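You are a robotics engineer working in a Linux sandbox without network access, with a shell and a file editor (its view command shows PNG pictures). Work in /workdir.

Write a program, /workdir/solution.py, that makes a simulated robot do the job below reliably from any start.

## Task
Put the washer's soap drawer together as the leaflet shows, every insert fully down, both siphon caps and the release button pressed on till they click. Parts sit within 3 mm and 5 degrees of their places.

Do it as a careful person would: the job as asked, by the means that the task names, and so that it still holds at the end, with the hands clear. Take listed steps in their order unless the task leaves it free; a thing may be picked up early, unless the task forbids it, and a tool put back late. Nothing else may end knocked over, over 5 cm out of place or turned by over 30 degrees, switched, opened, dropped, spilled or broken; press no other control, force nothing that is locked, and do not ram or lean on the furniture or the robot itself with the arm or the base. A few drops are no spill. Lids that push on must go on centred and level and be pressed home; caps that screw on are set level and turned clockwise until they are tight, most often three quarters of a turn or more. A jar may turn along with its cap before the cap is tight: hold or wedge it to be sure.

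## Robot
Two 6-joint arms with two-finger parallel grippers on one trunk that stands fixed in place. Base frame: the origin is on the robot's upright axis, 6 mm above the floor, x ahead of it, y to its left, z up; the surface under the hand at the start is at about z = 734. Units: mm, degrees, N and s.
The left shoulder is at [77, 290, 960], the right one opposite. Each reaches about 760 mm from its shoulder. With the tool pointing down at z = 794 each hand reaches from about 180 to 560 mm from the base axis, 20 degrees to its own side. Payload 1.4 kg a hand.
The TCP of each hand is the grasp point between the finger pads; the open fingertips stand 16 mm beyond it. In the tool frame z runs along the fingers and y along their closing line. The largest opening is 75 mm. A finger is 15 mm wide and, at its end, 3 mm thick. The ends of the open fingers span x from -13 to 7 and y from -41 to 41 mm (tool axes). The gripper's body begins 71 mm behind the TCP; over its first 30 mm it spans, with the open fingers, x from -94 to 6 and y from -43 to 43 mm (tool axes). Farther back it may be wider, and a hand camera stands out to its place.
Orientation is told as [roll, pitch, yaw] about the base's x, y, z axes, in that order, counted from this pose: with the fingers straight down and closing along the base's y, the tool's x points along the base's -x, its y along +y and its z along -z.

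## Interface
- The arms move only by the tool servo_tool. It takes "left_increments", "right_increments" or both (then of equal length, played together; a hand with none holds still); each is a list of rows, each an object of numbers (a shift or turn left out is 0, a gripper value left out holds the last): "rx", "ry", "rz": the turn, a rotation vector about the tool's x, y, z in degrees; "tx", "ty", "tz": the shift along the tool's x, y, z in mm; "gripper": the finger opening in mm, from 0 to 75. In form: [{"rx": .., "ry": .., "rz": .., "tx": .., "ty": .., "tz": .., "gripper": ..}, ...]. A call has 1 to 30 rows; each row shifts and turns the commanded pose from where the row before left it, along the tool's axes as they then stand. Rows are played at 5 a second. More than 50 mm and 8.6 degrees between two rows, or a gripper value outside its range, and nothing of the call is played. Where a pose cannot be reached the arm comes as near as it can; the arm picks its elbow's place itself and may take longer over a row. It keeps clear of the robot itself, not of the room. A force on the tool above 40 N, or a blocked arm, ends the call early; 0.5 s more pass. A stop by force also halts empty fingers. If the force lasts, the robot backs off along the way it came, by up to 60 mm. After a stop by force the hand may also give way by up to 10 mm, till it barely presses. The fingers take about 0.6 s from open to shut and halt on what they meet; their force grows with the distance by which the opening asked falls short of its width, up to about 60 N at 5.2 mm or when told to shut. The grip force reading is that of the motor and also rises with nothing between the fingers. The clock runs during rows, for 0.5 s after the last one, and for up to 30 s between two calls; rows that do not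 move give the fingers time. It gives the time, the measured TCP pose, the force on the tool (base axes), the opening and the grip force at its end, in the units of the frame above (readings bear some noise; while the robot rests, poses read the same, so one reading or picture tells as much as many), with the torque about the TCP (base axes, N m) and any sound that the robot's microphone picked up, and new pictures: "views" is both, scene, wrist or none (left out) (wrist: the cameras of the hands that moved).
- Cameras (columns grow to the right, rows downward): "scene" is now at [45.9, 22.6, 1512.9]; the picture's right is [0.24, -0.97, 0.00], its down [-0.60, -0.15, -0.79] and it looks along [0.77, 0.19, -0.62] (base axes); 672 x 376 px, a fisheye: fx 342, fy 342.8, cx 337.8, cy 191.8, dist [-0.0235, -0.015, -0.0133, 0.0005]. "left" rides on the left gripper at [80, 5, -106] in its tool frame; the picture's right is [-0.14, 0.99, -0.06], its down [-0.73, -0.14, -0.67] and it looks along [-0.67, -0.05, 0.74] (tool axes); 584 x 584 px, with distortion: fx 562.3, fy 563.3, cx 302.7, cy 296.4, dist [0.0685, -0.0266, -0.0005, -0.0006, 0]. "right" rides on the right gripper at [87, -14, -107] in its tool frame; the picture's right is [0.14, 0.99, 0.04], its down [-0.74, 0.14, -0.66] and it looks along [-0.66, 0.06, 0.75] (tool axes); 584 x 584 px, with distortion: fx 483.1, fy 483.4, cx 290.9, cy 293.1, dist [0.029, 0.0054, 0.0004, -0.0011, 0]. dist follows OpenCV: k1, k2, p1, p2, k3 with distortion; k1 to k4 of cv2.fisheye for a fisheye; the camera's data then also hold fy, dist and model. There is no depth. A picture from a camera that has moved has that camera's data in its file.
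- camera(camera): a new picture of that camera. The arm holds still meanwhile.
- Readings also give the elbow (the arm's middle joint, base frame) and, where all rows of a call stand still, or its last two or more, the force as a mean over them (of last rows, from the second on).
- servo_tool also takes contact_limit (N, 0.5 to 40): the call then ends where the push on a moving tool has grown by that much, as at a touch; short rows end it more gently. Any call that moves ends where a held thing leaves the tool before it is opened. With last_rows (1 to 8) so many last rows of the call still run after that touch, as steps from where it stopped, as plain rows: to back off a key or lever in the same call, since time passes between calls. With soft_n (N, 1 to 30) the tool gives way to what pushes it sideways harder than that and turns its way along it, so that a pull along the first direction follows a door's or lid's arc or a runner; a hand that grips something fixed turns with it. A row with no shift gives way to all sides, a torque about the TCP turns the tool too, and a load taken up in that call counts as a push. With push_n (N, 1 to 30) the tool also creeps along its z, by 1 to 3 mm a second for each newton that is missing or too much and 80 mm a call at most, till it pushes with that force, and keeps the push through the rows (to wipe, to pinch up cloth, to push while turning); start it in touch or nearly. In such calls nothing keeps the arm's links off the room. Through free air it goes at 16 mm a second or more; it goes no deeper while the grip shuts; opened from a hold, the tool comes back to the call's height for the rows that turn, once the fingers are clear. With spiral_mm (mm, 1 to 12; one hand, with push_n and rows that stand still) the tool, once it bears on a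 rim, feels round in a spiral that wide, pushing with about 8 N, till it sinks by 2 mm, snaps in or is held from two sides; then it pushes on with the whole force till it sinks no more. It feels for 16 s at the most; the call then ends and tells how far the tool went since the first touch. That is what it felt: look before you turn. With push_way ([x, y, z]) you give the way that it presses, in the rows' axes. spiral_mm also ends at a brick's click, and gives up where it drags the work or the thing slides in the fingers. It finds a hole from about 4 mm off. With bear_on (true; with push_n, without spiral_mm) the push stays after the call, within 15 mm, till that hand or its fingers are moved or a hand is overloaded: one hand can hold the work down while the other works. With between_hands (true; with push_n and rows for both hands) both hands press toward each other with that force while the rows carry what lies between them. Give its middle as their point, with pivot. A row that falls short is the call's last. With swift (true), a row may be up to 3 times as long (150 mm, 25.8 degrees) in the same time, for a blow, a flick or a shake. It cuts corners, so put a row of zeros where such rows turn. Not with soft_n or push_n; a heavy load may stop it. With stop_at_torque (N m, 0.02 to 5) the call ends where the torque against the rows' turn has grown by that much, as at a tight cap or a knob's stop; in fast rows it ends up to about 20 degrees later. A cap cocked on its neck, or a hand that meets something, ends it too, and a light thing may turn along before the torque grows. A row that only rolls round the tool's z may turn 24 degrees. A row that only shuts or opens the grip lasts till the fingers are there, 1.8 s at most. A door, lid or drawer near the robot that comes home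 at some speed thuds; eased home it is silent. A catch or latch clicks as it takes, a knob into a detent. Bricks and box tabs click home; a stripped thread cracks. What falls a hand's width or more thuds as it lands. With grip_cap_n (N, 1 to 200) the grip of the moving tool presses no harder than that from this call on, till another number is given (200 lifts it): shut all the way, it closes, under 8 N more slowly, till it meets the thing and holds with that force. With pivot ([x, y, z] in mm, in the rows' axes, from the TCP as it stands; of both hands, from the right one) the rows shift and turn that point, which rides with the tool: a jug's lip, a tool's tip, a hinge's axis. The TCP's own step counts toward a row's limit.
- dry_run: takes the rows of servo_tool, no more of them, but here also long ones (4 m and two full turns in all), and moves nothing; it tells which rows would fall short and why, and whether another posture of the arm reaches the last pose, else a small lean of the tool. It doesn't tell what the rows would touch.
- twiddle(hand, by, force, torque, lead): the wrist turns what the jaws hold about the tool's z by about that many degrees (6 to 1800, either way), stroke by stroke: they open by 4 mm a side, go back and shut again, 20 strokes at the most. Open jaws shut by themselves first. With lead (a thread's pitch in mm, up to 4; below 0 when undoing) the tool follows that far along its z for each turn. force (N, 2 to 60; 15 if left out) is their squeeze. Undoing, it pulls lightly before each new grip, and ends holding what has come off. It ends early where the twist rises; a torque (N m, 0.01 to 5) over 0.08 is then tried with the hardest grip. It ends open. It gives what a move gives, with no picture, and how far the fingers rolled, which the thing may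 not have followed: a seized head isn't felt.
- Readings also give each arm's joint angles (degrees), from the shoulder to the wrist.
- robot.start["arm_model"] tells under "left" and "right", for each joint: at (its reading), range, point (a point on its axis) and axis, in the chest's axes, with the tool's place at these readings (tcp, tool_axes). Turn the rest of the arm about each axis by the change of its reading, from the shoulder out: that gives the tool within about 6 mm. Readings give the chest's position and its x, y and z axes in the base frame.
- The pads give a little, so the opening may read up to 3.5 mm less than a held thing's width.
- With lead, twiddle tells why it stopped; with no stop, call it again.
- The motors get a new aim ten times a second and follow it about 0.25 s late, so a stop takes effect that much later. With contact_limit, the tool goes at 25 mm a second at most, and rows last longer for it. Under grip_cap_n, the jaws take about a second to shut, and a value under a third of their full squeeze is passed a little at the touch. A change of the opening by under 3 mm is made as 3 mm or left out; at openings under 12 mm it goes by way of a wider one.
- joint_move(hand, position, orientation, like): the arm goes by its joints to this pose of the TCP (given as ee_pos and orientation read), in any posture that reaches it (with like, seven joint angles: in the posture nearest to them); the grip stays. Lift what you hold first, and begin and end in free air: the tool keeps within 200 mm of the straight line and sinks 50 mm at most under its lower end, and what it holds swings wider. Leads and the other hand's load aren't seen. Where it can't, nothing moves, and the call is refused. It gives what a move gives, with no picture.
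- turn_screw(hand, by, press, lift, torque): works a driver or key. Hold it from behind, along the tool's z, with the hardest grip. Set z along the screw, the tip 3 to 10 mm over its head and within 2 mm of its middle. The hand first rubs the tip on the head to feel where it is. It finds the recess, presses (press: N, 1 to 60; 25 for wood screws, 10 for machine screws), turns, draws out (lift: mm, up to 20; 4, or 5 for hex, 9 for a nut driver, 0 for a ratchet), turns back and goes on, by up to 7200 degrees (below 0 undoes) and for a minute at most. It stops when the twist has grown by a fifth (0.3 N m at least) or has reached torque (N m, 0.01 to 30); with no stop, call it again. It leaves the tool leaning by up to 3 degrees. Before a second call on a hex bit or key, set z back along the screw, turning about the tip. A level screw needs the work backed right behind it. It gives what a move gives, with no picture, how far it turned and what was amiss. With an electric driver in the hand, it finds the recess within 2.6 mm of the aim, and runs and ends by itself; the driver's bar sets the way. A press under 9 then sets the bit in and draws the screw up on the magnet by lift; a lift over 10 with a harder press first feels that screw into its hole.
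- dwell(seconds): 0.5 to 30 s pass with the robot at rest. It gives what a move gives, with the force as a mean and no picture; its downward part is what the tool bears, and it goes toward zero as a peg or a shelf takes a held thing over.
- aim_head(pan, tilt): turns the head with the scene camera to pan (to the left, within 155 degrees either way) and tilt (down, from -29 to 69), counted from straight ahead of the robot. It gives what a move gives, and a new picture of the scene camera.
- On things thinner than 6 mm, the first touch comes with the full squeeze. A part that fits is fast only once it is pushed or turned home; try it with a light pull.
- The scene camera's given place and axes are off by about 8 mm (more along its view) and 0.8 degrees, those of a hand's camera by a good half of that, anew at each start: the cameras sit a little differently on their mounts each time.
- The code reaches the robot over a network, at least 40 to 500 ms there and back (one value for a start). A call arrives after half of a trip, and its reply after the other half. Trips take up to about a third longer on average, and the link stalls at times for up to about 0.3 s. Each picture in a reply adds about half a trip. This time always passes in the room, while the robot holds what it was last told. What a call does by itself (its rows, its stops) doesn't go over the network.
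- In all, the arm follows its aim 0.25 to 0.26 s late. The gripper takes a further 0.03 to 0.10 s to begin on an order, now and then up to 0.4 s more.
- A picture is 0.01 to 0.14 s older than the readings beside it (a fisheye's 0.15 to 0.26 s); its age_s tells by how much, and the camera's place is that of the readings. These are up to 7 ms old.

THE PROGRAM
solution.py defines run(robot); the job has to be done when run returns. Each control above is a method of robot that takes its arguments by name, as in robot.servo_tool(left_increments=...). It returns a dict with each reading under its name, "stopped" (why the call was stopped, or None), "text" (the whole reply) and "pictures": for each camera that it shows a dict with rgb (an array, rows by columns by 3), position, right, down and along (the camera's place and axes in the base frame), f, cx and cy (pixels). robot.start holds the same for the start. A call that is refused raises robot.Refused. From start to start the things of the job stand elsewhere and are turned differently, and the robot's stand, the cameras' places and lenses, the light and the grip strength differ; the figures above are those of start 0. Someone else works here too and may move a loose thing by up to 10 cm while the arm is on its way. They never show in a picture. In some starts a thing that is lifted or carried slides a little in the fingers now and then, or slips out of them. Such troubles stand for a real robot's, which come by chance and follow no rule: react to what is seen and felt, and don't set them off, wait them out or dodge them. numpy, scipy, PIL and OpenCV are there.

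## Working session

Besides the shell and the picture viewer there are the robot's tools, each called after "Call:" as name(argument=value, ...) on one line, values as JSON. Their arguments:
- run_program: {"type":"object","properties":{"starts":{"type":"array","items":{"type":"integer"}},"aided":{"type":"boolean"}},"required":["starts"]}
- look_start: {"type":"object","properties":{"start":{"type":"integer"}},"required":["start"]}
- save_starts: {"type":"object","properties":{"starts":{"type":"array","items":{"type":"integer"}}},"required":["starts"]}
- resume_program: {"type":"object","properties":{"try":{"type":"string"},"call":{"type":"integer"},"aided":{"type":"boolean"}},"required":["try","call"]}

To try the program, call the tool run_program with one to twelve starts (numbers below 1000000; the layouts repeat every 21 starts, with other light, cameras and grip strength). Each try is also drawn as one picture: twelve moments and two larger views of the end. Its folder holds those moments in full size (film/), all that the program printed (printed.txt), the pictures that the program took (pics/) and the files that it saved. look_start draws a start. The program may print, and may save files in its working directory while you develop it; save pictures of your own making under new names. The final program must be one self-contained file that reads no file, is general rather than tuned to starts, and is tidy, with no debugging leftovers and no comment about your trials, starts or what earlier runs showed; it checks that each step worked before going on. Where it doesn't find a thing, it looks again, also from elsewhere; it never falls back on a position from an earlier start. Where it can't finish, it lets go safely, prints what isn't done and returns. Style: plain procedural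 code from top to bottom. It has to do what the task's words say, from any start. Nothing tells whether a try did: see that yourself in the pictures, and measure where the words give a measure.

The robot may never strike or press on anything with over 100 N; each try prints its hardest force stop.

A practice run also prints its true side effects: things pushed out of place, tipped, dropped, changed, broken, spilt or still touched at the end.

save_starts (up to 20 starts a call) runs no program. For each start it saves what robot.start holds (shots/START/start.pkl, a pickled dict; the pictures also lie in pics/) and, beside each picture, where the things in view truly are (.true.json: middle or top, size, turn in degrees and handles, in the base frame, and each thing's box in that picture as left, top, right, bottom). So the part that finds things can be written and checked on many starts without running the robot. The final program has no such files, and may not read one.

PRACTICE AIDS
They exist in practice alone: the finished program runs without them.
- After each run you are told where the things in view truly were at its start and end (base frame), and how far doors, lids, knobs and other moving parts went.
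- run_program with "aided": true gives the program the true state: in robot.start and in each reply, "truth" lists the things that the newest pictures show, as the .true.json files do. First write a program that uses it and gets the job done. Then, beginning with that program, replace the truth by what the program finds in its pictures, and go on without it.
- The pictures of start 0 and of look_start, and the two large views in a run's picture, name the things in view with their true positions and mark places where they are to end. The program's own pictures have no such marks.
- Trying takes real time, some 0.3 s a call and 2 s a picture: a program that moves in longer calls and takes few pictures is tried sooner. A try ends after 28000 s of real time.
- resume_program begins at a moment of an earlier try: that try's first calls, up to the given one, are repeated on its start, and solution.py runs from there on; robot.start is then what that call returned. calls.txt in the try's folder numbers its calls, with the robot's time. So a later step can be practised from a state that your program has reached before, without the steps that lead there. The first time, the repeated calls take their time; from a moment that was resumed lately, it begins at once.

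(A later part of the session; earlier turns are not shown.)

```bash
cd /workdir && ls && wc -l src/*.py && cat dev/x_b.py && cat dev/x_a.py && cat src/z_run.py
```

```text
build.py
dev
pics
runs
shots
solution.py
src
start0
survey.py
  111 src/a_kin.py
  266 src/b_vision.py
   85 src/c_things.py
  231 src/d_plan.py
  245 src/e_arm.py
  262 src/f_look.py
  295 src/g_find.py
  129 src/h_handle.py
  203 src/i_insert.py
   72 src/z_run.py
 1899 total
STEPS[:]=[STEPS[i] for i in (7,2,3,4,5)]
ONLY=None
def resume(robot,tag):
    for a in ARMS.values(): a.setdefault('mend',(np.zeros(3),np.zeros(6)))
    names=[s['name'] for s in STEPS]
    for n in ONLY or range(names.index(tag),8): do_step(robot,STEPS[n])
# ---------------------------------------------------------------------------
# The job
# ---------------------------------------------------------------------------
def next_move(robot, step):
    """The part to move next for a step, and its move: a part for the step, or else one that is in its way."""
    loose = [part for part in WORLD["parts"] if not part.get("done")]
    wanted = [part for part in loose if part["kind"] == step["kind"]]
    for part in loose:
        if part["pose"] is None:
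            search_for(robot, part)
    seat = apply(WORLD["drawer"], step["seat"])
    wanted.sort(key=lambda part: (not part.get("in work"), norm(part["pose"][:3, 3] - seat)))
    for part in wanted:
        if not inspect(robot, part):
            raise lose(part)
        move = plan_move(part, step)
        if move:
            part["in work"] = True
            return part, move
    loose.sort(key=lambda part: norm((part["pose"] - wanted[0]["pose"])[:3, 3]))
    for part in loose[1:4]:
        move = plan_move(part, None) if inspect(robot, part) else None
        if move:
            return part, move
    raise Trouble(f"the {step['name']} cannot be gripped where it lies")


def do_step(robot, step):
    """Move parts till this step of the leaflet is done; after a mishap, look again and go on from there."""
    mishaps = []
    for _ in range(18):
        try:
            for hand in HANDS:
                if ARMS[hand]["held"]:
                    put_aside(robot, hand)
            checkpoint(step["name"])
            part, move = next_move(robot, step)
            log("PLAN", step["name"], part["kind"], move["hand"], move["cost"], move["final"], move["opening"], [round(np.degrees(np.arcsin((move[k] @ grip_table("left", part["kind"])[0][move["grip"]])[2, 0]))) for k in ("start", "target")], move["start"][:3, 3], move["target"][:3, 3])
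            take(robot, part, move)
            if move["final"]:
                insert(robot, move["hand"], step, move["target"])
                return
            set_down(robot, move["hand"], move["target"])
        except Trouble as trouble:
            log("TROUBLE", trouble)
            mishaps.append(trouble)
            if len(mishaps) > 7:
                raise
    raise Trouble(f"the {step['name']} could not be brought to its place")


def run(robot):
    left_to_do = list(STEPS)
    try:
        get_bearings(robot)
        survey(robot)
        find_parts(robot)
        for step in STEPS:
            do_step(robot, step)
            left_to_do.pop(0)
    except (Trouble, robot.Refused) as trouble:
        print(f"Stopped because {trouble}. Not done: {', '.join(step['name'] for step in left_to_do)}.")
    for hand in HANDS:
        try:
            if ARMS[hand].get("held"):
                put_aside(robot, hand)
            if "board" in WORLD:
                travel(robot, hand, parked(hand))
        except (Trouble, robot.Refused) as trouble:
            print(f"The {hand} hand is not clear: {trouble}.")
    if not left_to_do:
        print("The soap drawer is put together.")
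```

```bash
cd /workdir && cat src/c_things.py src/i_insert.py
```

```text
# ---------------------------------------------------------------------------
# The drawer and its parts. The drawer's frame has its origin under the middle
# of the body, x towards the button's tab and y towards the lane with the tubes.
# A part's frame lies in the middle of its underside, with the drawer's axes
# when the part is in its place.
# ---------------------------------------------------------------------------
def mirrored(boxes):
    return list(boxes) + [(x0, x1, -y1, -y0, z0, z1) for x0, x1, y0, y1, z0, z1 in boxes]


def rib_pair(x, lane):
    return [(x - 1.5, x + 1.5, *sorted((lane * y, lane * (y + 4))), 3, 44) for y in (1.5, 53)]


LANE = 29.25
BOARD_THICKNESS = 12.0
DRAWER_BOXES = ([(-110, 110, -60, 60, 0, 3), (-110, -107, -60, 60, 3, 48), (107, 110, -60, 60, 3, 48),
                 (-107, 107, -1.5, 1.5, 3, 48), (-114.1, -110, -20, 20, 0, 48), (-117.1, -114.1, -30, 30, 0, 48),
                 (110, 140, -12, 12, 30, 36), (11.6, 107, 1.5, 5.5, 38, 41.5), (11.6, 107, 53, 57, 38, 41.5)]
                + mirrored([(-107, 107, 57, 60, 3, 48)]) + rib_pair(-3.5, 1) + rib_pair(3.5, 1)
                + rib_pair(-28.5, -1) + rib_pair(-21.5, -1) + rib_pair(60.6, -1))
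DRAWER_ROUNDS = [(-58, LANE, 9, 3, 7), (-58, LANE, 4.5, 7, 29), (65, LANE, 9, 3, 7), (65, LANE, 4.5, 7, 29),
                 (128, 0, 4, 36, 45)]
BLOCKS = mirrored([(-90, -50, 60.6, 70.6, 0, 12), (50, 90, 60.6, 70.6, 0, 12), (110.6, 120.6, 25, 50, 0, 12)])
RACKS = [(x, x + 8, y - 30, y + 30, 0, 14) for x in (-230, -218) for y in (-25, 80)]
BOARD_BOX = (-350, 350, -80, 160, -BOARD_THICKNESS, 0)

DRAWER = make_shape(DRAWER_BOXES + BLOCKS, DRAWER_ROUNDS, spacing=2.5)
STATION = make_shape(DRAWER_BOXES + BLOCKS + RACKS + [BOARD_BOX], DRAWER_ROUNDS, spacing=3.5)
FIXTURES = make_shape(BLOCKS + RACKS, spacing=20)
GROUND = make_shape([BOARD_BOX, (-900, 900, -600, 600, -300, -BOARD_THICKNESS)], spacing=300)
LEAFLET_LEAN = 25.0
LEAFLET = make_shape([(-210, 210, 0, 3, 0, 297)], spacing=8)

CAP = make_shape(rounds=[(0, 0, 8, 0, 28)], rings=[(4.75, 0)], spacing=1.2, bevel=0.25)
BUTTON = make_shape(rounds=[(0, 0, 10, 0, 14)], rings=[(4.0, 0)], spacing=1.2, bevel=0.5)
DIVIDER, GATE = (make_shape([(-1.5, 1.5, -27.25, 27.25, 0, height), (-1.5, 1.5, -12, 12, height, 62)], spacing=1.5, bevel=0.18)
                 for height in (44, 38))
STRAINER = make_shape([(-21.8, 21.8, -27.25, 27.25, 0, 2), (-21.8, -18.8, -27.25, 27.25, 2, 36),
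                       (18.8, 21.8, -27.25, 27.25, 2, 36), (-2, 2, -24.25, 24.25, 32, 36), (-2, 2, -12, 12, 36, 62)]
                      + mirrored([(-18.8, 18.8, 24.25, 27.25, 2, 36)]), bevel=0.45)
GRILLE = make_shape([(-16, 16, -6, 6, 5, 23)] + mirrored([(-50.5, 50.5, 19, 27.25, 0, 5)])
                    + [(x0, x1, -19, 19, 0, 5) for x0, x1 in
                       ((-50.5, -44), (-40, -36), (-32, -28), (-24, 24), (28, 32), (36, 40), (44, 50.5))])
PANEL = make_shape([(-14, 0, -75, 75, 0, 66), (0, 7, -35, 35, 48, 53)]
                   + mirrored([(0, 7, 30.8, 35, 0, 48), (4, 7, 22, 30.8, 0, 48)]), bevel=0.75)

HALF_TURNS = [pose(rotation=turn(Z * a)) for a in (0, 180)]
ALL_TURNS = [pose(rotation=turn(Z * a)) for a in range(0, 360, 15)]
UPRIGHT, ON_SIDE, UPSIDE_DOWN = np.eye(3), turn(Y * 90), turn(Y * 180)

# alike: turns that leave the part the same. rests: how it can lie on the table.
# grips: (point, closing direction, width, reluctance) of the ways to take it.
# spares: by how much the fingers may open wider; over the panel so little that one comes down on its channel.
KINDS = {
    "cap": {"shape": CAP, "colour": "blue", "alike": ALL_TURNS, "rests": [ON_SIDE, UPRIGHT, UPSIDE_DOWN],
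            "grips": [((0, 0, 19), Y, 16, 0), ((0, 0, 11), Y, 16, 0.6), ((0, 0, 14), Z, 28, 1.5)]},
    "button": {"shape": BUTTON, "colour": "warm", "alike": ALL_TURNS, "rests": [UPRIGHT, ON_SIDE, UPSIDE_DOWN],
               "grips": [((0, 0, 8.5), Y, 20, 0), ((0, 0, 5.5), Y, 20, 0.3), ((0, 0, 7), Z, 14, 1.5)]},
    "divider": {"shape": DIVIDER, "colour": "grey", "alike": HALF_TURNS, "rests": [UPRIGHT, ON_SIDE],
                "grips": [((0, 0, 52), X, 3, 0), ((0, 0, 53), Y, 24, 4), ((0, 0, 27), Y, 54.5, 3)]},
    "grille": {"shape": GRILLE, "colour": "blue", "alike": HALF_TURNS, "rests": [UPRIGHT],
               "grips": [((0, 0, 16), Y, 12, 0), ((0, 0, 16), X, 32, 1)]},
    "strainer": {"shape": STRAINER, "colour": "warm", "alike": HALF_TURNS, "rests": [UPRIGHT, ON_SIDE, turn(X * 90)],
                 "grips": [((0, 0, 51), X, 4, 0), ((0, 0, 52), Y, 24, 4)]},
    "panel": {"shape": PANEL, "colour": "grey", "alike": HALF_TURNS[:1], "rests": [UPRIGHT, ON_SIDE, turn(Y * -90)],
              "grips": [((-7, 0, 62.5), X, 14, 0), ((-7, 25, 62.5), X, 14, 1.5), ((-7, -25, 62.5), X, 14, 1.5),
                        ((-7, 50, 60), X, 14, 3), ((-7, -50, 60), X, 14, 3)], "spares": [9]},
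}
KINDS["gate"] = dict(KINDS["divider"], shape=GATE, colour="green")

# The leaflet's steps in their order. seat: the part's place in the drawer. mouth: the height at which its underside
# first meets the drawer. It is offered with a tilt (about x and y) over the landing spot, so that its lowest
# corner enters first, and is then pushed towards that corner till it has sunk in so far.
STEPS = [dict(zip(("name", "kind", "seat", "mouth", "tilt", "landing", "corner", "sunk", "snaps"), row)) for row in (
    ("first siphon cap", "cap", (-58, LANE, 7.8), 30.5, (0, 0), (0, 0), (0, 0), 4, True),
    ("second siphon cap", "cap", (65, LANE, 7.8), 30.5, (0, 0), (0, 0), (0, 0), 4, True),
    ("divider", "divider", (0, LANE, 3), 48, (-3, 0), (0, -1), (0, 1.5), 6, False),
    ("grille", "grille", (56, LANE, 40.2), 48, (-3, 1), (-1, -1), (1, 1.5), 4.5, False),
    ("liquid gate", "gate", (-25, -LANE, 3), 48, (-3, 0), (0, -1), (0, 1.5), 6, False),
    ("strainer", "strainer", (84.5, -LANE, 3), 48, (-3, 3), (-1, -1), (1.5, 1.5), 6, False),
    ("release button", "button", (128, 0, 36.5), 45.5, (0, 0), (0, 0), (0, 0), 3, True),
    ("front panel", "panel", (-117.5, 0, 0), 48, (-3, 0), (0, 1), (0, -1.5), 6, False))]


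# ---------------------------------------------------------------------------
# Putting a held part into the drawer
# ---------------------------------------------------------------------------
def shows_drawer(view, point):
    """Whether a hand's view shows the drawer about where it should be. If so the view's pose is mended by it,
    most exactly about the given point."""
    expected, (right, down, _) = WORLD["drawer"], view["pose"][:3, :3].T
    shifts = shift_grid(9, 0.7, right, down)
    guess = shifted(expected, shifts[score_shifts(view, DRAWER, expected, shifts, 4, 500).argmax()])
    fits = [fit_edges([view], DRAWER, start, trust([3] * 3 + [0.6] * 3), (7, 5, 3, 2, 1.5, 1.5),
                      shapes_besides() + shapes_in_hands(), expected, point) for start in (guess, expected)]
    fit = max(fits, key=lambda choice: choice["score"])
    log("  drawer", view["camera"], fit["score"], fit["count"], difference(fit["pose"], expected, point))
    keep("drawer", view, fit)
    if fit["score"] < 0.42 or fit["count"] < 60:
        return False
    mend(view, expected, fit["pose"])
    return True


def find_drawer_again(robot, hand):
    """Find the board with the head, and with a free hand the drawer, which can slide between its blocks."""
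    overview(robot)
    view = look_at(robot, hand, apply(WORLD["drawer"], 25 * Z), [-25 * SIDE[hand]], 330, 60)
    shifts = np.vstack([shift_grid(6, 2) - WORLD["board"][:3, 0] * slide for slide in range(0, 120, 8)])
    guess = shifted(WORLD["board"], shifts[score_shifts(view, DRAWER, WORLD["board"], shifts, 5, 400).argmax()])
    fit = search_about(view, DRAWER, guess, 24, 6)
    log("drawer again", fit["score"], difference(fit["pose"], WORLD["drawer"], WORLD["drawer"][:3, 3]))
    if fit["score"] < 0.42:
        raise Trouble("the drawer is no longer between its blocks")
    step = difference(fit["pose"], WORLD["drawer"], WORLD["drawer"][:3, 3]) * (1, 1, 0, 0, 0, 1)
    move = nudged(np.eye(4), step, WORLD["drawer"][:3, 3])
    WORLD["drawer"] = move @ WORLD["drawer"]
    for part in WORLD["parts"]:
        if part.get("done"):
            part["pose"] = move @ part["pose"]


def watch(robot, holder, point):
    """Bring the free hand to where its camera sees a point of the other from the side. Tells whether it can."""
    watcher, balls = other_hand(holder), balls_at(holder, ARMS[holder]["q"])
    balls = np.vstack([balls + (0, 0, height, 0) for height in (-50, 0, 30)])
    azimuths = azimuth_of(tool_now(holder)[:3, 1]) + np.array([-15, 15, 165, 195])
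    try:
        travel(robot, watcher, view_joints(watcher, point - 45 * Z, azimuths, 250, 50, 75, balls)[0], WIDE_OPEN, False)
    except Trouble:
        return False
    return True


def views_of(robot, cameras, point):
    """Those views of these hands that show the drawer."""
    return [view for view in [hand_view(robot, camera) for camera in cameras] if shows_drawer(view, point)]


def take_aim(robot, cameras, radius):
    """See how the part in the first of these hands stands to the drawer. Tells whether the drawer is there."""
    hand = cameras[0]
    part = ARMS[hand]["held"]
    check_hold(hand)
    views = views_of(robot, cameras, apply(tool_now(hand) @ part["in_hand"], 5 * Z))
    if views and not see_in_hand(hand, views, radius):
        raise Trouble(f"the {part['kind']} is not to be seen in the hand")
    return bool(views)


def misplacement(hand, seat):
    """Shift and turn of the held part from its seat, along the drawer's axes."""
    miss = difference(tool_now(hand) @ ARMS[hand]["held"]["in_hand"], seat, seat[:3, 3])
    return (miss.reshape(2, 3) @ WORLD["drawer"][:3, :3]).ravel()


def tool_for(hand, seat, offset):
    """The tool pose at which the held part is so far shifted and turned from its seat."""
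    step = (np.reshape(offset, (2, 3)) @ WORLD["drawer"][:3, :3].T).ravel()
    return nudged(seat, step, seat[:3, 3]) @ inv(ARMS[hand]["held"]["in_hand"])


def line_up(robot, hand, step, seat):
    """Bring the held part just over the mouth of its seat. Gives the hands that see it; none if the drawer is gone."""
    part = ARMS[hand]["held"]
    entry = np.r_[step["landing"], step["mouth"] - step["seat"][2], step["tilt"], 0]
    travel(robot, hand, joints_for(hand, shifted(tool_for(hand, seat, entry), (64 - step["mouth"]) * Z)))
    cameras = [hand] + [other_hand(hand)] * watch(robot, hand, apply(tool_now(hand) @ part["in_hand"], 10 * Z))
    for radius in (7, 3):
        if not take_aim(robot, cameras, radius):
            return []
        goal, miss = tool_for(hand, seat, entry), misplacement(hand, seat) - entry
        if norm(miss[:3] - 8 * Z) > 7 or norm(miss[3:5]) > 2 or radius > 3:
            arc = point_slopes(hand, PINCH)[:3, 1]
            go_straight(robot, hand, shifted(goal, 8 * arc / arc[2]), 7)
        settle(robot, hand, goal, part["in_hand"][:3, 3], radius / 4, lowered=True)
        log("lined up", wrist_change(hand, goal, part["in_hand"][:3, 3], True)[1], misplacement(hand, seat) - entry)
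    return cameras


def lean_on(robot, hand, bearing, force):
    """Let the shoulder bear down by so many degrees beyond its friction, while the held part exerts a force."""
    arm = ARMS[hand]
    aim = arm["q"] + lead_for(hand, SHOULDER) + lead_for_force(hand, arm["held"]["in_hand"][:3, 3], force) + bearing * SHOULDER
    aim[1] -= lead_for_force(hand, arm["held"]["in_hand"][:3, 3], force * Z)[1]
    play(robot, hand, list(np.linspace(arm["aim"], aim, int(np.abs(aim - arm["aim"])[3:].max()) + 2)[1:]) + [aim])


def land(robot, hand, step, seat):
    """Lower the part by the shoulder till it bears on something. Gives that bearing, or None if the part has sunk in."""
    depth, bearing, now = step["mouth"] - step["seat"][2], 1.1, misplacement(hand, seat)
    for _ in range(9):
        before = now
        lean_on(robot, hand, bearing, -2 * Z * (now[2] < depth + 2.5))
        now = misplacement(hand, seat)
        log("  land", bearing, now - (0, 0, depth, 0, 0, 0), ARMS[hand]["force"])
        if now[2] < depth - step["sunk"]:
            return None
        if before[2] - now[2] < 1:
            if ARMS[hand]["force"][2] > 2.5 or bearing > 1.7:
                break
            bearing += 0.35
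    return bearing


def feel_in(robot, cameras, step, seat):
    """Land the part on the mouth of its seat. While it sits on the rim, see which way it is off, and push it
    the other way, harder till it slides. Tells whether it has sunk into its seat."""
    hand, depth = cameras[0], step["mouth"] - step["seat"][2]
    for attempt in range(5):
        bearing = land(robot, hand, step, seat)
        if bearing is None or attempt == 4 or not take_aim(robot, cameras, 3):
            break
        start = misplacement(hand, seat)
        way = step["corner" if start[2] < depth else "landing"] - start[:2]
        log("  on rim", start - (0, 0, depth, 0, 0, 0))
        if norm(way) > 6 or abs(start[5]) > 2 and not step["snaps"]:
            break
        for force in (1.3, 1.9, 2.6, 3.4, 4.3) if step["snaps"] or start[2] > depth else (2.5, 4, 5.5, 7):
            lean_on(robot, hand, bearing, WORLD["drawer"][:3, :2] @ unit(way) * force - 2 * Z)
            now = misplacement(hand, seat)
            log("  feel", force, now - (0, 0, depth, 0, 0, 0), ARMS[hand]["force"])
            if start[2] - now[2] > 1.8 or (now - start)[:2] @ unit(way) > norm(way) + 0.5 + force / 2:
                break
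    return bearing is None and norm(misplacement(hand, seat)[:2]) < 4.5


def has_snapped():
    return bool(WORLD["sounds"]) and WORLD["sounds"][-1] != "pop"


def push_home(robot, hand, step, seat):
    """Push the part down its seat, harder while it does not move. Tells whether it got home."""
    arm, force, now = ARMS[hand], 0.0, misplacement(hand, seat)
    for _ in range(30):
        before = now
        q = joints_for(hand, tool_for(hand, seat, (0, 0, max(now[2] - np.clip(now[2], 3, 10), -4), 0, 0, 0)))
        if q is None:
            break
        aim = q + lead_for(hand, q - arm["q"], slow=True) + lead_for_force(hand, arm["held"]["in_hand"][:3, 3], -force * Z)
        play(robot, hand, list(np.linspace(arm["aim"], aim, 4)[1:]) + [aim])
        now = misplacement(hand, seat)
        log("  push", force, now, arm["force"], arm["gap"])
        if before[2] - now[2] < 1.5 or now[2] < 0.5:
            force += 4
        if has_snapped() or force > (33 if step["snaps"] else 16 if now[2] > 0.5 else 8):
            break
    relax(robot, hand)
    log("relaxed", misplacement(hand, seat))
    return has_snapped() if step["snaps"] else misplacement(hand, seat)[2] < 2.5


def is_seated(robot, cameras, part, step, seat):
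    """Look whether a part that was pushed home and let go sits fully down."""
    views = views_of(robot, cameras, seat[:3, 3] + 30 * Z)
    fit = track(part, views, seat, trust([0.3, 0.3, 3, 0.4, 0.4, 0.3]), np.outer(np.arange(-2, 50, 0.7), Z)) if views else None
    log("RESULT", step["name"], fit and fit["merit"], fit and difference(fit["pose"], seat, fit["pivot"]), WORLD["sounds"])
    if step["snaps"]:
        return has_snapped()
    if fit and fit["merit"] > 0.3:
        part["pose"] = fit["pose"]
    elif not inspect(robot, part):
        raise lose(part)
    miss = difference(part["pose"], seat, apply(seat, KINDS[part["kind"]]["shape"]["middle"]))
    return norm(miss[:3]) < 2.7 and angle_between(part["pose"][:3, 2], Z) < 4


def insert(robot, hand, step, target):
    """Put the held part in its seat and let go of it."""
    part, in_drawer = ARMS[hand]["held"], inv(WORLD["drawer"]) @ target
    for _ in range(4):
        seat = WORLD["drawer"] @ in_drawer
        cameras = line_up(robot, hand, step, seat)
        WORLD["sounds"].clear()
        if not cameras:
            find_drawer_again(robot, other_hand(hand))
        elif feel_in(robot, cameras, step, seat) and push_home(robot, hand, step, seat):
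            let_go(robot, hand, 8)
            if not is_seated(robot, cameras, part, step, seat):
                raise Trouble(f"the {step['name']} is not fully down")
            part.update(pose=seat, done=True)
            return
        else:
            lift(robot, hand, 65 - step["seat"][2] - misplacement(hand, seat)[2])
    raise Trouble(f"the {step['name']} does not go in")
```

```bash
cd /workdir && cat src/e_arm.py src/h_handle.py
```

```text
# ---------------------------------------------------------------------------
# Moving. The joints are springs with dry friction, so each is commanded
# a little beyond where it should stop; that lead is learnt along the way.
# ---------------------------------------------------------------------------
STIFFNESS = np.radians([80.0, 80.0, 80.0, 10.0, 10.0, 10.0])
FIRST_LEADS = np.array([[-0.3, -1.6, -1.0, -0.5, -0.75, -0.8], [0.35, 1.2, 0.6, 0.65, 0.8, 0.8]])
SLOW_FRICTION = np.array([1, 1.35, 1, 1, 1, 1])
SHOULDER = np.eye(6)[1]
# An arm's errors: joint offsets, sag of the joints under load, the camera's mount, the arm's base.
ERROR_SPREADS = np.array([2, 2, 2, 3, 3, 3] + [0.1, 0.15, 0.15, 1, 1, 0.5] + [4] * 3 + [0.4] * 3 + [2] * 3 + [0.4] * 3)


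class Trouble(Exception):
    """A step did not go as planned."""


def weight_torques(hand, q):
    """Roughly the torques (N m) that hold the arm up."""
    def energy(angles):
        elbow = 264 * np.cos(np.radians(angles[1]))
        wrist = elbow + (turn(Y * (angles[1] + angles[2] - 90)) @ (245, 0, 60))[2]
        return 0.00981 * (0.9 * apply(forward(hand, angles), (-40, 0, -100))[2] + wrist + 1.5 * elbow)
    return (np.array([energy(q + step) for step in np.eye(6) * 0.01]) - energy(q)) / np.radians(0.01)


def model_tool(hand, q, errors=None, torques=None):
    """Where the tool is, by the arm's known errors, when the joints read q."""
    errors = ARMS[hand]["errors"] if errors is None else errors
    torques = weight_torques(hand, q) if torques is None else torques
    return nudged(forward(hand, q + errors[:6] - errors[6:12] * torques), errors[18:], np.array([60, 300 * SIDE[hand], 960]))


def true_tool(hand, q):
    """The same, mended by what the hand's camera saw last if that was near by."""
    tool, (seen_at, step) = model_tool(hand, q), ARMS[hand]["mend"]
    return nudged(tool, step * np.exp(-(norm(tool[:3, 3] - seen_at) / 150) ** 4), seen_at)


def tool_now(hand):
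    return true_tool(hand, ARMS[hand]["q"])


def joints_for(hand, tool):
    """The joint readings at which the tool really has this pose, or None."""
    q = inverse(hand, tool) - ARMS[hand]["offsets"]
    for _ in range(3):
        if np.isfinite(q).all():
            q = q + inverse(hand, tool) - inverse(hand, true_tool(hand, q))
    return q if (q > JOINT_LOW + 1).all() and (q < JOINT_HIGH - 1).all() and q[2] > 20 else None


def balls_at(hand, q):
    return arm_balls(hand, q + ARMS[hand]["offsets"], ARMS[hand]["gap"])


def other_hand(hand):
    return HANDS[hand == "left"]


def note_readings(reply):
    WORLD["sounds"] += re.findall(r"snap|click|pop", " ".join(re.findall(r"heard:.*", reply.get("text", ""))))
    for hand in HANDS:
        if hand + "_ee_pos" in reply:
            q = inverse(hand, read_pose(reply, hand))
            ARMS[hand].update(gap=reply[hand + "_finger_gap"], force=np.array(reply[hand + "_ft_force"]))
            if np.isfinite(q).all():
                ARMS[hand]["q"] = q


def jump(robot, hand, tool):
    """A free move by the joints, which also makes the commanded pose known."""
    angles = Rotation.from_matrix(tool[:3, :3] @ DOWN).as_euler("xyz", degrees=True)
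    note_readings(robot.joint_move(hand=hand, position=tool[:3, 3].tolist(), orientation=angles.tolist()))
    ARMS[hand].update(aim=inverse(hand, tool), astray=False)


def play(robot, hand, aims, gap=None):
    """Command one set of joint angles after the other."""
    arm, rows = ARMS[hand], []
    for aim in np.clip(aims, JOINT_LOW, JOINT_HIGH):
        whole = inv(forward(hand, arm["aim"])) @ forward(hand, aim)
        count = int(max(norm(whole[:3, 3]) / 47, norm(turn_vector(whole)) / 8.3)) + 1
        tools = [forward(hand, q) for q in np.linspace(arm["aim"], aim, count + 1)]
        for change in (inv(a) @ b for a, b in zip(tools, tools[1:])):
            rows.append(dict(zip(("tx", "ty", "tz", "rx", "ry", "rz"), np.r_[change[:3, 3], turn_vector(change)].tolist())))
        arm["aim"] = aim
    if gap is not None:
        rows[0]["gripper"] = float(np.clip(gap, 0, WIDE_OPEN))
    for first in range(0, len(rows), 30):
        reply = robot.servo_tool(**{hand + "_increments": rows[first:first + 30]})
        note_readings(reply)
        if reply["stopped"] or "out of reach" in reply["text"]:
            arm.update(aim=arm["q"], astray=True)
            raise Trouble(f"the {hand} arm was stopped: {reply['stopped'] or 'out of reach'}")


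def lead_for(hand, change, slow=False):
    """The commands' lead that moves joints the way of the change and leaves the others at rest."""
    down, up = ARMS[hand]["leads"]
    return (up + down) / 2 + (up - down) / 2 * np.sign(change) * (np.abs(change) > 0.15) * (SLOW_FRICTION if slow else 1)


def relax(robot, hand, gap=None):
    """Gently take the tension out of the joints, and set the fingers."""
    tense, slack = ARMS[hand]["aim"], ARMS[hand]["q"] + lead_for(hand, np.zeros(6))
    play(robot, hand, list(np.linspace(tense, slack, int(np.abs(tense - slack).max()) + 2)[1:]) + [slack], gap)


def jog(robot, hand, way):
    """The smallest move of the shoulder, down (1) or up (-1). Tells whether the tool was free to go."""
    before = ARMS[hand]["q"]
    for extra in (0.85, 1.25, 1.8):
        play(robot, hand, [before + lead_for(hand, way * SHOULDER) + way * extra * SHOULDER] * 2)
        if way * (ARMS[hand]["q"] - before)[1] > 0.25:
            return True
    return False


def follow(robot, hand, path, stride=35.0, gap=None, learn=True):
    """Go through the joint angles of a path, the tool by about the stride (mm) a row."""
    arm = ARMS[hand]
    corners, aims = [arm["q"]] + list(path), []
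    for start, end in zip(corners, corners[1:]):
        sweep = jacobian(hand, (start + end) / 2) @ (end - start)
        count = int(max(norm(sweep[:3]) / stride, norm(sweep[3:]) / min(7.5, stride / 2))) + 1
        aims += list(np.linspace(start, end, count + 1)[1 if aims else 0:] + lead_for(hand, end - start, not learn))
    play(robot, hand, aims + aims[-1:] * 2, gap)
    if learn:
        for joint in np.flatnonzero(np.abs(corners[-1] - corners[-2]) > 1):
            way = int(corners[-1][joint] > corners[-2][joint])
            surprise = arm["aim"][joint] - arm["q"][joint] - arm["leads"][way, joint]
            arm["leads"][way, joint] += 0.3 * np.clip(surprise, -0.7, 0.7)


def go_straight(robot, hand, goal, stride=10.0, learn=False):
    start = tool_now(hand)
    step = difference(goal, start, start[:3, 3])
    shares = np.linspace(0, 1, int(norm(step[:3]) / 25) + 2)[1:]
    path = [joints_for(hand, nudged(start, step * share, start[:3, 3])) for share in shares]
    if path[-1] is None:
        raise Trouble(f"the {hand} hand cannot reach its goal")
    follow(robot, hand, [q for q in path if q is not None], stride, learn=learn)


def point_slopes(hand, point):
    """The Jacobian of a point that rides with the tool."""
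    slopes = jacobian(hand, ARMS[hand]["q"] + ARMS[hand]["offsets"])
    slopes[:3] += np.cross(np.radians(slopes[3:].T), tool_now(hand)[:3, :3] @ point).T
    return slopes


def lead_for_force(hand, point, force):
    """The commands' lead with which a point of the tool exerts a force (N)."""
    return np.degrees(point_slopes(hand, point)[:3].T @ force) / 1000 / STIFFNESS


def wrist_change(hand, goal, point, lowered=False):
    """The change of the wrist's joints that brings a point of the tool over its place in the goal pose, and the
    miss that it mends. If the shoulder is yet to lower the tool to the goal, its arc is allowed for."""
    here, slopes = tool_now(hand), point_slopes(hand, point)
    miss = difference(goal, here, apply(here, point))
    rows, joints = ([0, 1, 5, 2], [3, 4, 5, 1]) if lowered else ([0, 1, 5], [3, 4, 5])
    change = np.r_[0, 0, 0, np.linalg.lstsq(slopes[np.ix_(rows, joints)], miss[rows], rcond=0.01)[0][:3]]
    return change, miss - lowered * slopes[:, 1] * miss[2] / slopes[2, 1]


def nudge_wrist(robot, hand, change, boost, extra=0.0):
    """Turn the wrist's joints a little. The boost grows for those that lag."""
    before, way = ARMS[hand]["q"], np.sign(change) * (np.abs(change) > (1, 1, 1, 0.06, 0.08, 0.25))
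    sides = (way > 0).astype(int), np.arange(6)
    change = np.clip(change, -2, 2) * np.abs(way)
    play(robot, hand, [before + change + lead_for(hand, way) + way * boost[sides] + extra] * 2)
    boost[sides] += 0.8 * np.clip(way * (before + change - ARMS[hand]["q"]), -0.3, 0.5)


def settle(robot, hand, goal, point=PINCH, tolerance=1.0, lowered=False, tries=7):
    """Bring a point of the tool over its place in the goal pose. The large joints move in jerks,
    so this is left to the wrist. Gives what is left to go."""
    boost = np.zeros((2, 6))
    change, miss = wrist_change(hand, goal, point, lowered)
    for _ in range(tries):
        if norm(miss[:2]) < tolerance and abs(miss[5]) < tolerance:
            break
        nudge_wrist(robot, hand, change, boost)
        change, miss = wrist_change(hand, goal, point, lowered)
    return miss


def raised(hand, q, height):
    """Joint angles with the tool so much higher, leaning outwards as far as the wrist needs it."""
    tool, across = forward(hand, q), turn(Z * q[0]) @ Y
    for lean in range(0, 60, 4):
        high = inverse(hand, nudged(tool, np.r_[height * Z, -lean * across], tool[:3, 3]))
        if (high > np.minimum(q, JOINT_LOW + 3) - 0.1).all() and (high < np.maximum(q, JOINT_HIGH - 3) + 0.1).all() \
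                and high[2] > min(q[2] - 1, 30):
            return high
    return q - (0, height / 8, 0, 0, 0, 0)


def path_room(hand, path, obstacles):
    """The least free space of an arm along a path of joint angles."""
    poses = np.vstack([np.linspace(a, b, int(np.abs((b - a) * (2, 2, 2, 1, 1, 0.6)).max() / 3) + 2)
                       for a, b in zip(path, path[1:])])
    balls = np.vstack([balls_at(hand, q) for q in poses])
    other = balls_at(other_hand(hand), ARMS[other_hand(hand)]["q"])
    return clearances(balls, obstacles + [(GROUND, WORLD["board"])]).min(), ball_gap(balls, other)


def parked(hand):
    return inverse(hand, pose((270, 450 * SIDE[hand], 980), DOWN))


def travel(robot, hand, goal, gap=None, yielding=True):
    """Go to these joint angles over all that stands in the way; the other arm makes room if it must."""
    if goal is None:
        raise Trouble(f"the {hand} hand cannot reach its goal")
    if ARMS[hand]["astray"]:
        rise(robot, hand, 70)
        jump(robot, hand, forward(hand, np.clip(ARMS[hand]["q"], JOINT_LOW + 2, JOINT_HIGH - 2)))
    start, obstacles, choices = ARMS[hand]["q"], obstacles_besides(), []
    wanted = min(18, path_room(hand, [start] * 2, obstacles)[0] - 3, path_room(hand, [goal] * 2, obstacles)[0] - 3)
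    least = 30 if norm((forward(hand, goal) - forward(hand, start))[:2]) < 50 else 85
    for height, drawn_in in ((least, 0), (110, 0), (140, 0), (100, 25), (180, 0), (150, 45), (60, 0)):
        ends = [raised(hand, q, max(WORLD["board"][2, 3] + height - (balls_at(hand, q) @ (0, 0, 1, -1)).min(), 0))
                for q in (start, goal)]
        over = [ends[0], (ends[0] + ends[1]) / 2 + drawn_in * np.array([0, -1, 1, 0, 0, 0]), ends[1]]
        path = [start] + over + [goal]
        room, apart = path_room(hand, path, obstacles)
        choices.append((min(room - wanted, path_room(hand, over, obstacles)[0] - 18, FAR if yielding else apart - 30), apart, path))
        if choices[-1][0] >= 0:
            break
    margin, apart, path = max(choices, key=lambda choice: choice[0])
    if margin < -15:
        raise Trouble(f"there is no free way for the {hand} hand")
    if apart < 30 and yielding and norm(goal - parked(hand)) > 1:
        travel(robot, other_hand(hand), parked(other_hand(hand)))
    follow(robot, hand, [q for before, q in zip(path, path[1:]) if np.abs(q - before).max() > 0.01] or [goal], gap=gap)


def rise(robot, hand, height, stride=10.0):
    """Lift the tool straight up."""
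    q = ARMS[hand]["q"]
    follow(robot, hand, [raised(hand, q, h) for h in np.linspace(0, height, int(height / 25) + 2)[1:]], stride, learn=False)


# ---------------------------------------------------------------------------
# Taking parts and setting them down
# ---------------------------------------------------------------------------
def lose(part):
    """Note that a part's pose is no longer known."""
    for hand, arm in ARMS.items():
        if arm["held"] is part:
            part["pose"], arm["held"] = tool_now(hand) @ part["in_hand"], None
    part["last"] = np.r_[part["pose"][:2, 3], WORLD["board"][2, 3]]
    part["pose"] = None
    return Trouble(f"the {part['kind']} is not where it should be")


def check_hold(hand):
    part = ARMS[hand]["held"]
    if ARMS[hand]["gap"] < max(part["width"] / 2 - 1, 0.6):
        raise lose(part)


def lift(robot, hand, height):
    """Lift the held part straight up, unless it holds fast."""
    relax(robot, hand)
    rise(robot, hand, 20, 6)
    log("lift", ARMS[hand]["force"])
    if ARMS[hand]["force"][2] < -8:
        kind = ARMS[hand]["held"]["kind"]
        let_go(robot, hand, 10)
        raise Trouble(f"the {kind} does not come free")
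    if height > 25:
        rise(robot, hand, height - 20, 8)
    check_hold(hand)


def take(robot, part, move):
    """Come over a part, see where it is from there unless it is hidden, grip it and lift it."""
    hand = move["hand"]
    grip, width, _ = (column[move["grip"]] for column in grip_table(hand, part["kind"]))
    part["pose"] = move["start"]
    goal = part["pose"] @ grip
    travel(robot, hand, joints_for(hand, shifted(goal, 30 * Z)), move["opening"])
    view = registered(hand_view(robot, hand))
    if in_sight(view, apply(part["pose"], KINDS[part["kind"]]["shape"]["filling"]), screens_for(part)).mean() > 0.45:
        fit = track_lying(part, [view])
        log("take", part["kind"], fit["merit"], fit["count"], difference(fit["pose"], part["pose"], fit["pivot"]))
        if fit["merit"] < 0.3:
            part.setdefault("bad grips", []).append((hand, move["grip"]))
            raise lose(part)
        goal = nudged(goal, difference(fit["pose"], part["pose"], apply(goal, PINCH)) * (1, 1, 1, 0, 0, 1), apply(goal, PINCH))
    if norm((goal - tool_now(hand))[:2, 3]) > 5:
        go_straight(robot, hand, shifted(goal, 30 * Z))
    settle(robot, hand, goal, tolerance=(move["opening"] - width) / 9)
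    go_straight(robot, hand, goal, 8)
    for _ in range(3):
        high = (apply(tool_now(hand), PINCH) - apply(goal, PINCH))[2]
        if abs(high) < 3 or not jog(robot, hand, np.sign(high)):
            break
    settle(robot, hand, goal, tolerance=1.3, tries=4)
    relax(robot, hand, min(width + 6, move["opening"]))
    play(robot, hand, [ARMS[hand]["aim"]] * 3, 0)
    log("gripped", ARMS[hand]["gap"], difference(tool_now(hand), goal, apply(goal, PINCH)))
    if not max(width - 4.5, 0.6) < ARMS[hand]["gap"] < width + 2:
        relax(robot, hand, move["opening"])
        rise(robot, hand, 50)
        part.setdefault("bad grips", []).append((hand, move["grip"]))
        raise Trouble(f"the fingers missed the {part['kind']}")
    slip = apply(inv(tool_now(hand)) @ goal, PINCH) - PINCH
    part.update(pose=None, in_hand=shifted(inv(grip), slip * (1, 0, 1)), width=width, grip=move["grip"])
    ARMS[hand]["held"] = part
    lift(robot, hand, 50)


def see_in_hand(hand, views, radius):
    """Find how the held part lies between the fingers. Tells whether it is to be seen there."""
    part, tool = ARMS[hand]["held"], tool_now(hand)
    x, y, z = tool[:3, :3].T
    fits = []
    for reach, step in ((radius, 1.0), (16, 1.5)):
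        fits.append(track(part, views, tool @ part["in_hand"], trust([3, 0.7, 3, 1, reach / 2 + 1, 1], tool[:3, :3]),
                          shift_grid(reach, step, x, z), np.outer(np.arange(-(reach // 2), reach // 2 + 1) * 2.5 * step, y),
                          apply(tool, PINCH)))
        log("in hand", len(views), fits[-1]["merit"], fits[-1]["count"], difference(inv(tool) @ fits[-1]["pose"], part["in_hand"], PINCH))
        if fits[-1]["merit"] > 0.48:
            break
    fit = fits[-1] if fits[-1]["merit"] > fits[0]["merit"] + 0.04 else fits[0]
    if fit["merit"] > 0.3:
        part["in_hand"] = inv(tool) @ fit["pose"]
    return fit["merit"] > 0.3


def let_go(robot, hand, spare):
    part = ARMS[hand]["held"]
    relax(robot, hand)
    part["pose"], ARMS[hand]["held"] = tool_now(hand) @ part["in_hand"], None
    play(robot, hand, [ARMS[hand]["aim"]] * 2, part["width"] + 3)
    relax(robot, hand, part["width"] + spare)
    rise(robot, hand, 50, 7)


def set_down(robot, hand, target):
    """Stand or lay the held part on the ground, in about the target pose."""
    part = ARMS[hand]["held"]
    kind = KINDS[part["kind"]]
    travel(robot, hand, joints_for(hand, shifted(target @ inv(part["in_hand"]), 25 * Z)))
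    check_hold(hand)
    see_in_hand(hand, [registered(hand_view(robot, hand))], 5)
    goal = target @ inv(part["in_hand"])
    go_straight(robot, hand, goal, 5)
    for _ in range(5):
        if not jog(robot, hand, 1):
            break
    log("down", difference(tool_now(hand), goal, apply(goal, PINCH)), ARMS[hand]["force"])
    let_go(robot, hand, 20)
    rotation = levelled(part["kind"], part["pose"])[:3, :3]
    up = rotation[:, np.abs(rotation[2]).argmax()]
    level = turn_onto(up * np.sign(up[2]), Z) @ rotation
    part["pose"] = resting(kind["shape"], apply(part["pose"], kind["shape"]["middle"]), level)


def put_aside(robot, hand):
    """Set the held part down wherever that is easiest."""
    part = ARMS[hand]["held"]
    check_hold(hand)
    places = np.vstack(stops_for(part, KINDS[part["kind"]]["rests"]))
    costs = grip_costs(hand, part["kind"], places, obstacles_besides(), 30, 20, 1)[:, part["grip"]] + 5 * (places[:, 2, 2] < 0.9)
    if not np.isfinite(costs.min()):
        raise Trouble(f"there is no place to set the {part['kind']} down")
    set_down(robot, hand, places[costs.argmin()])
```

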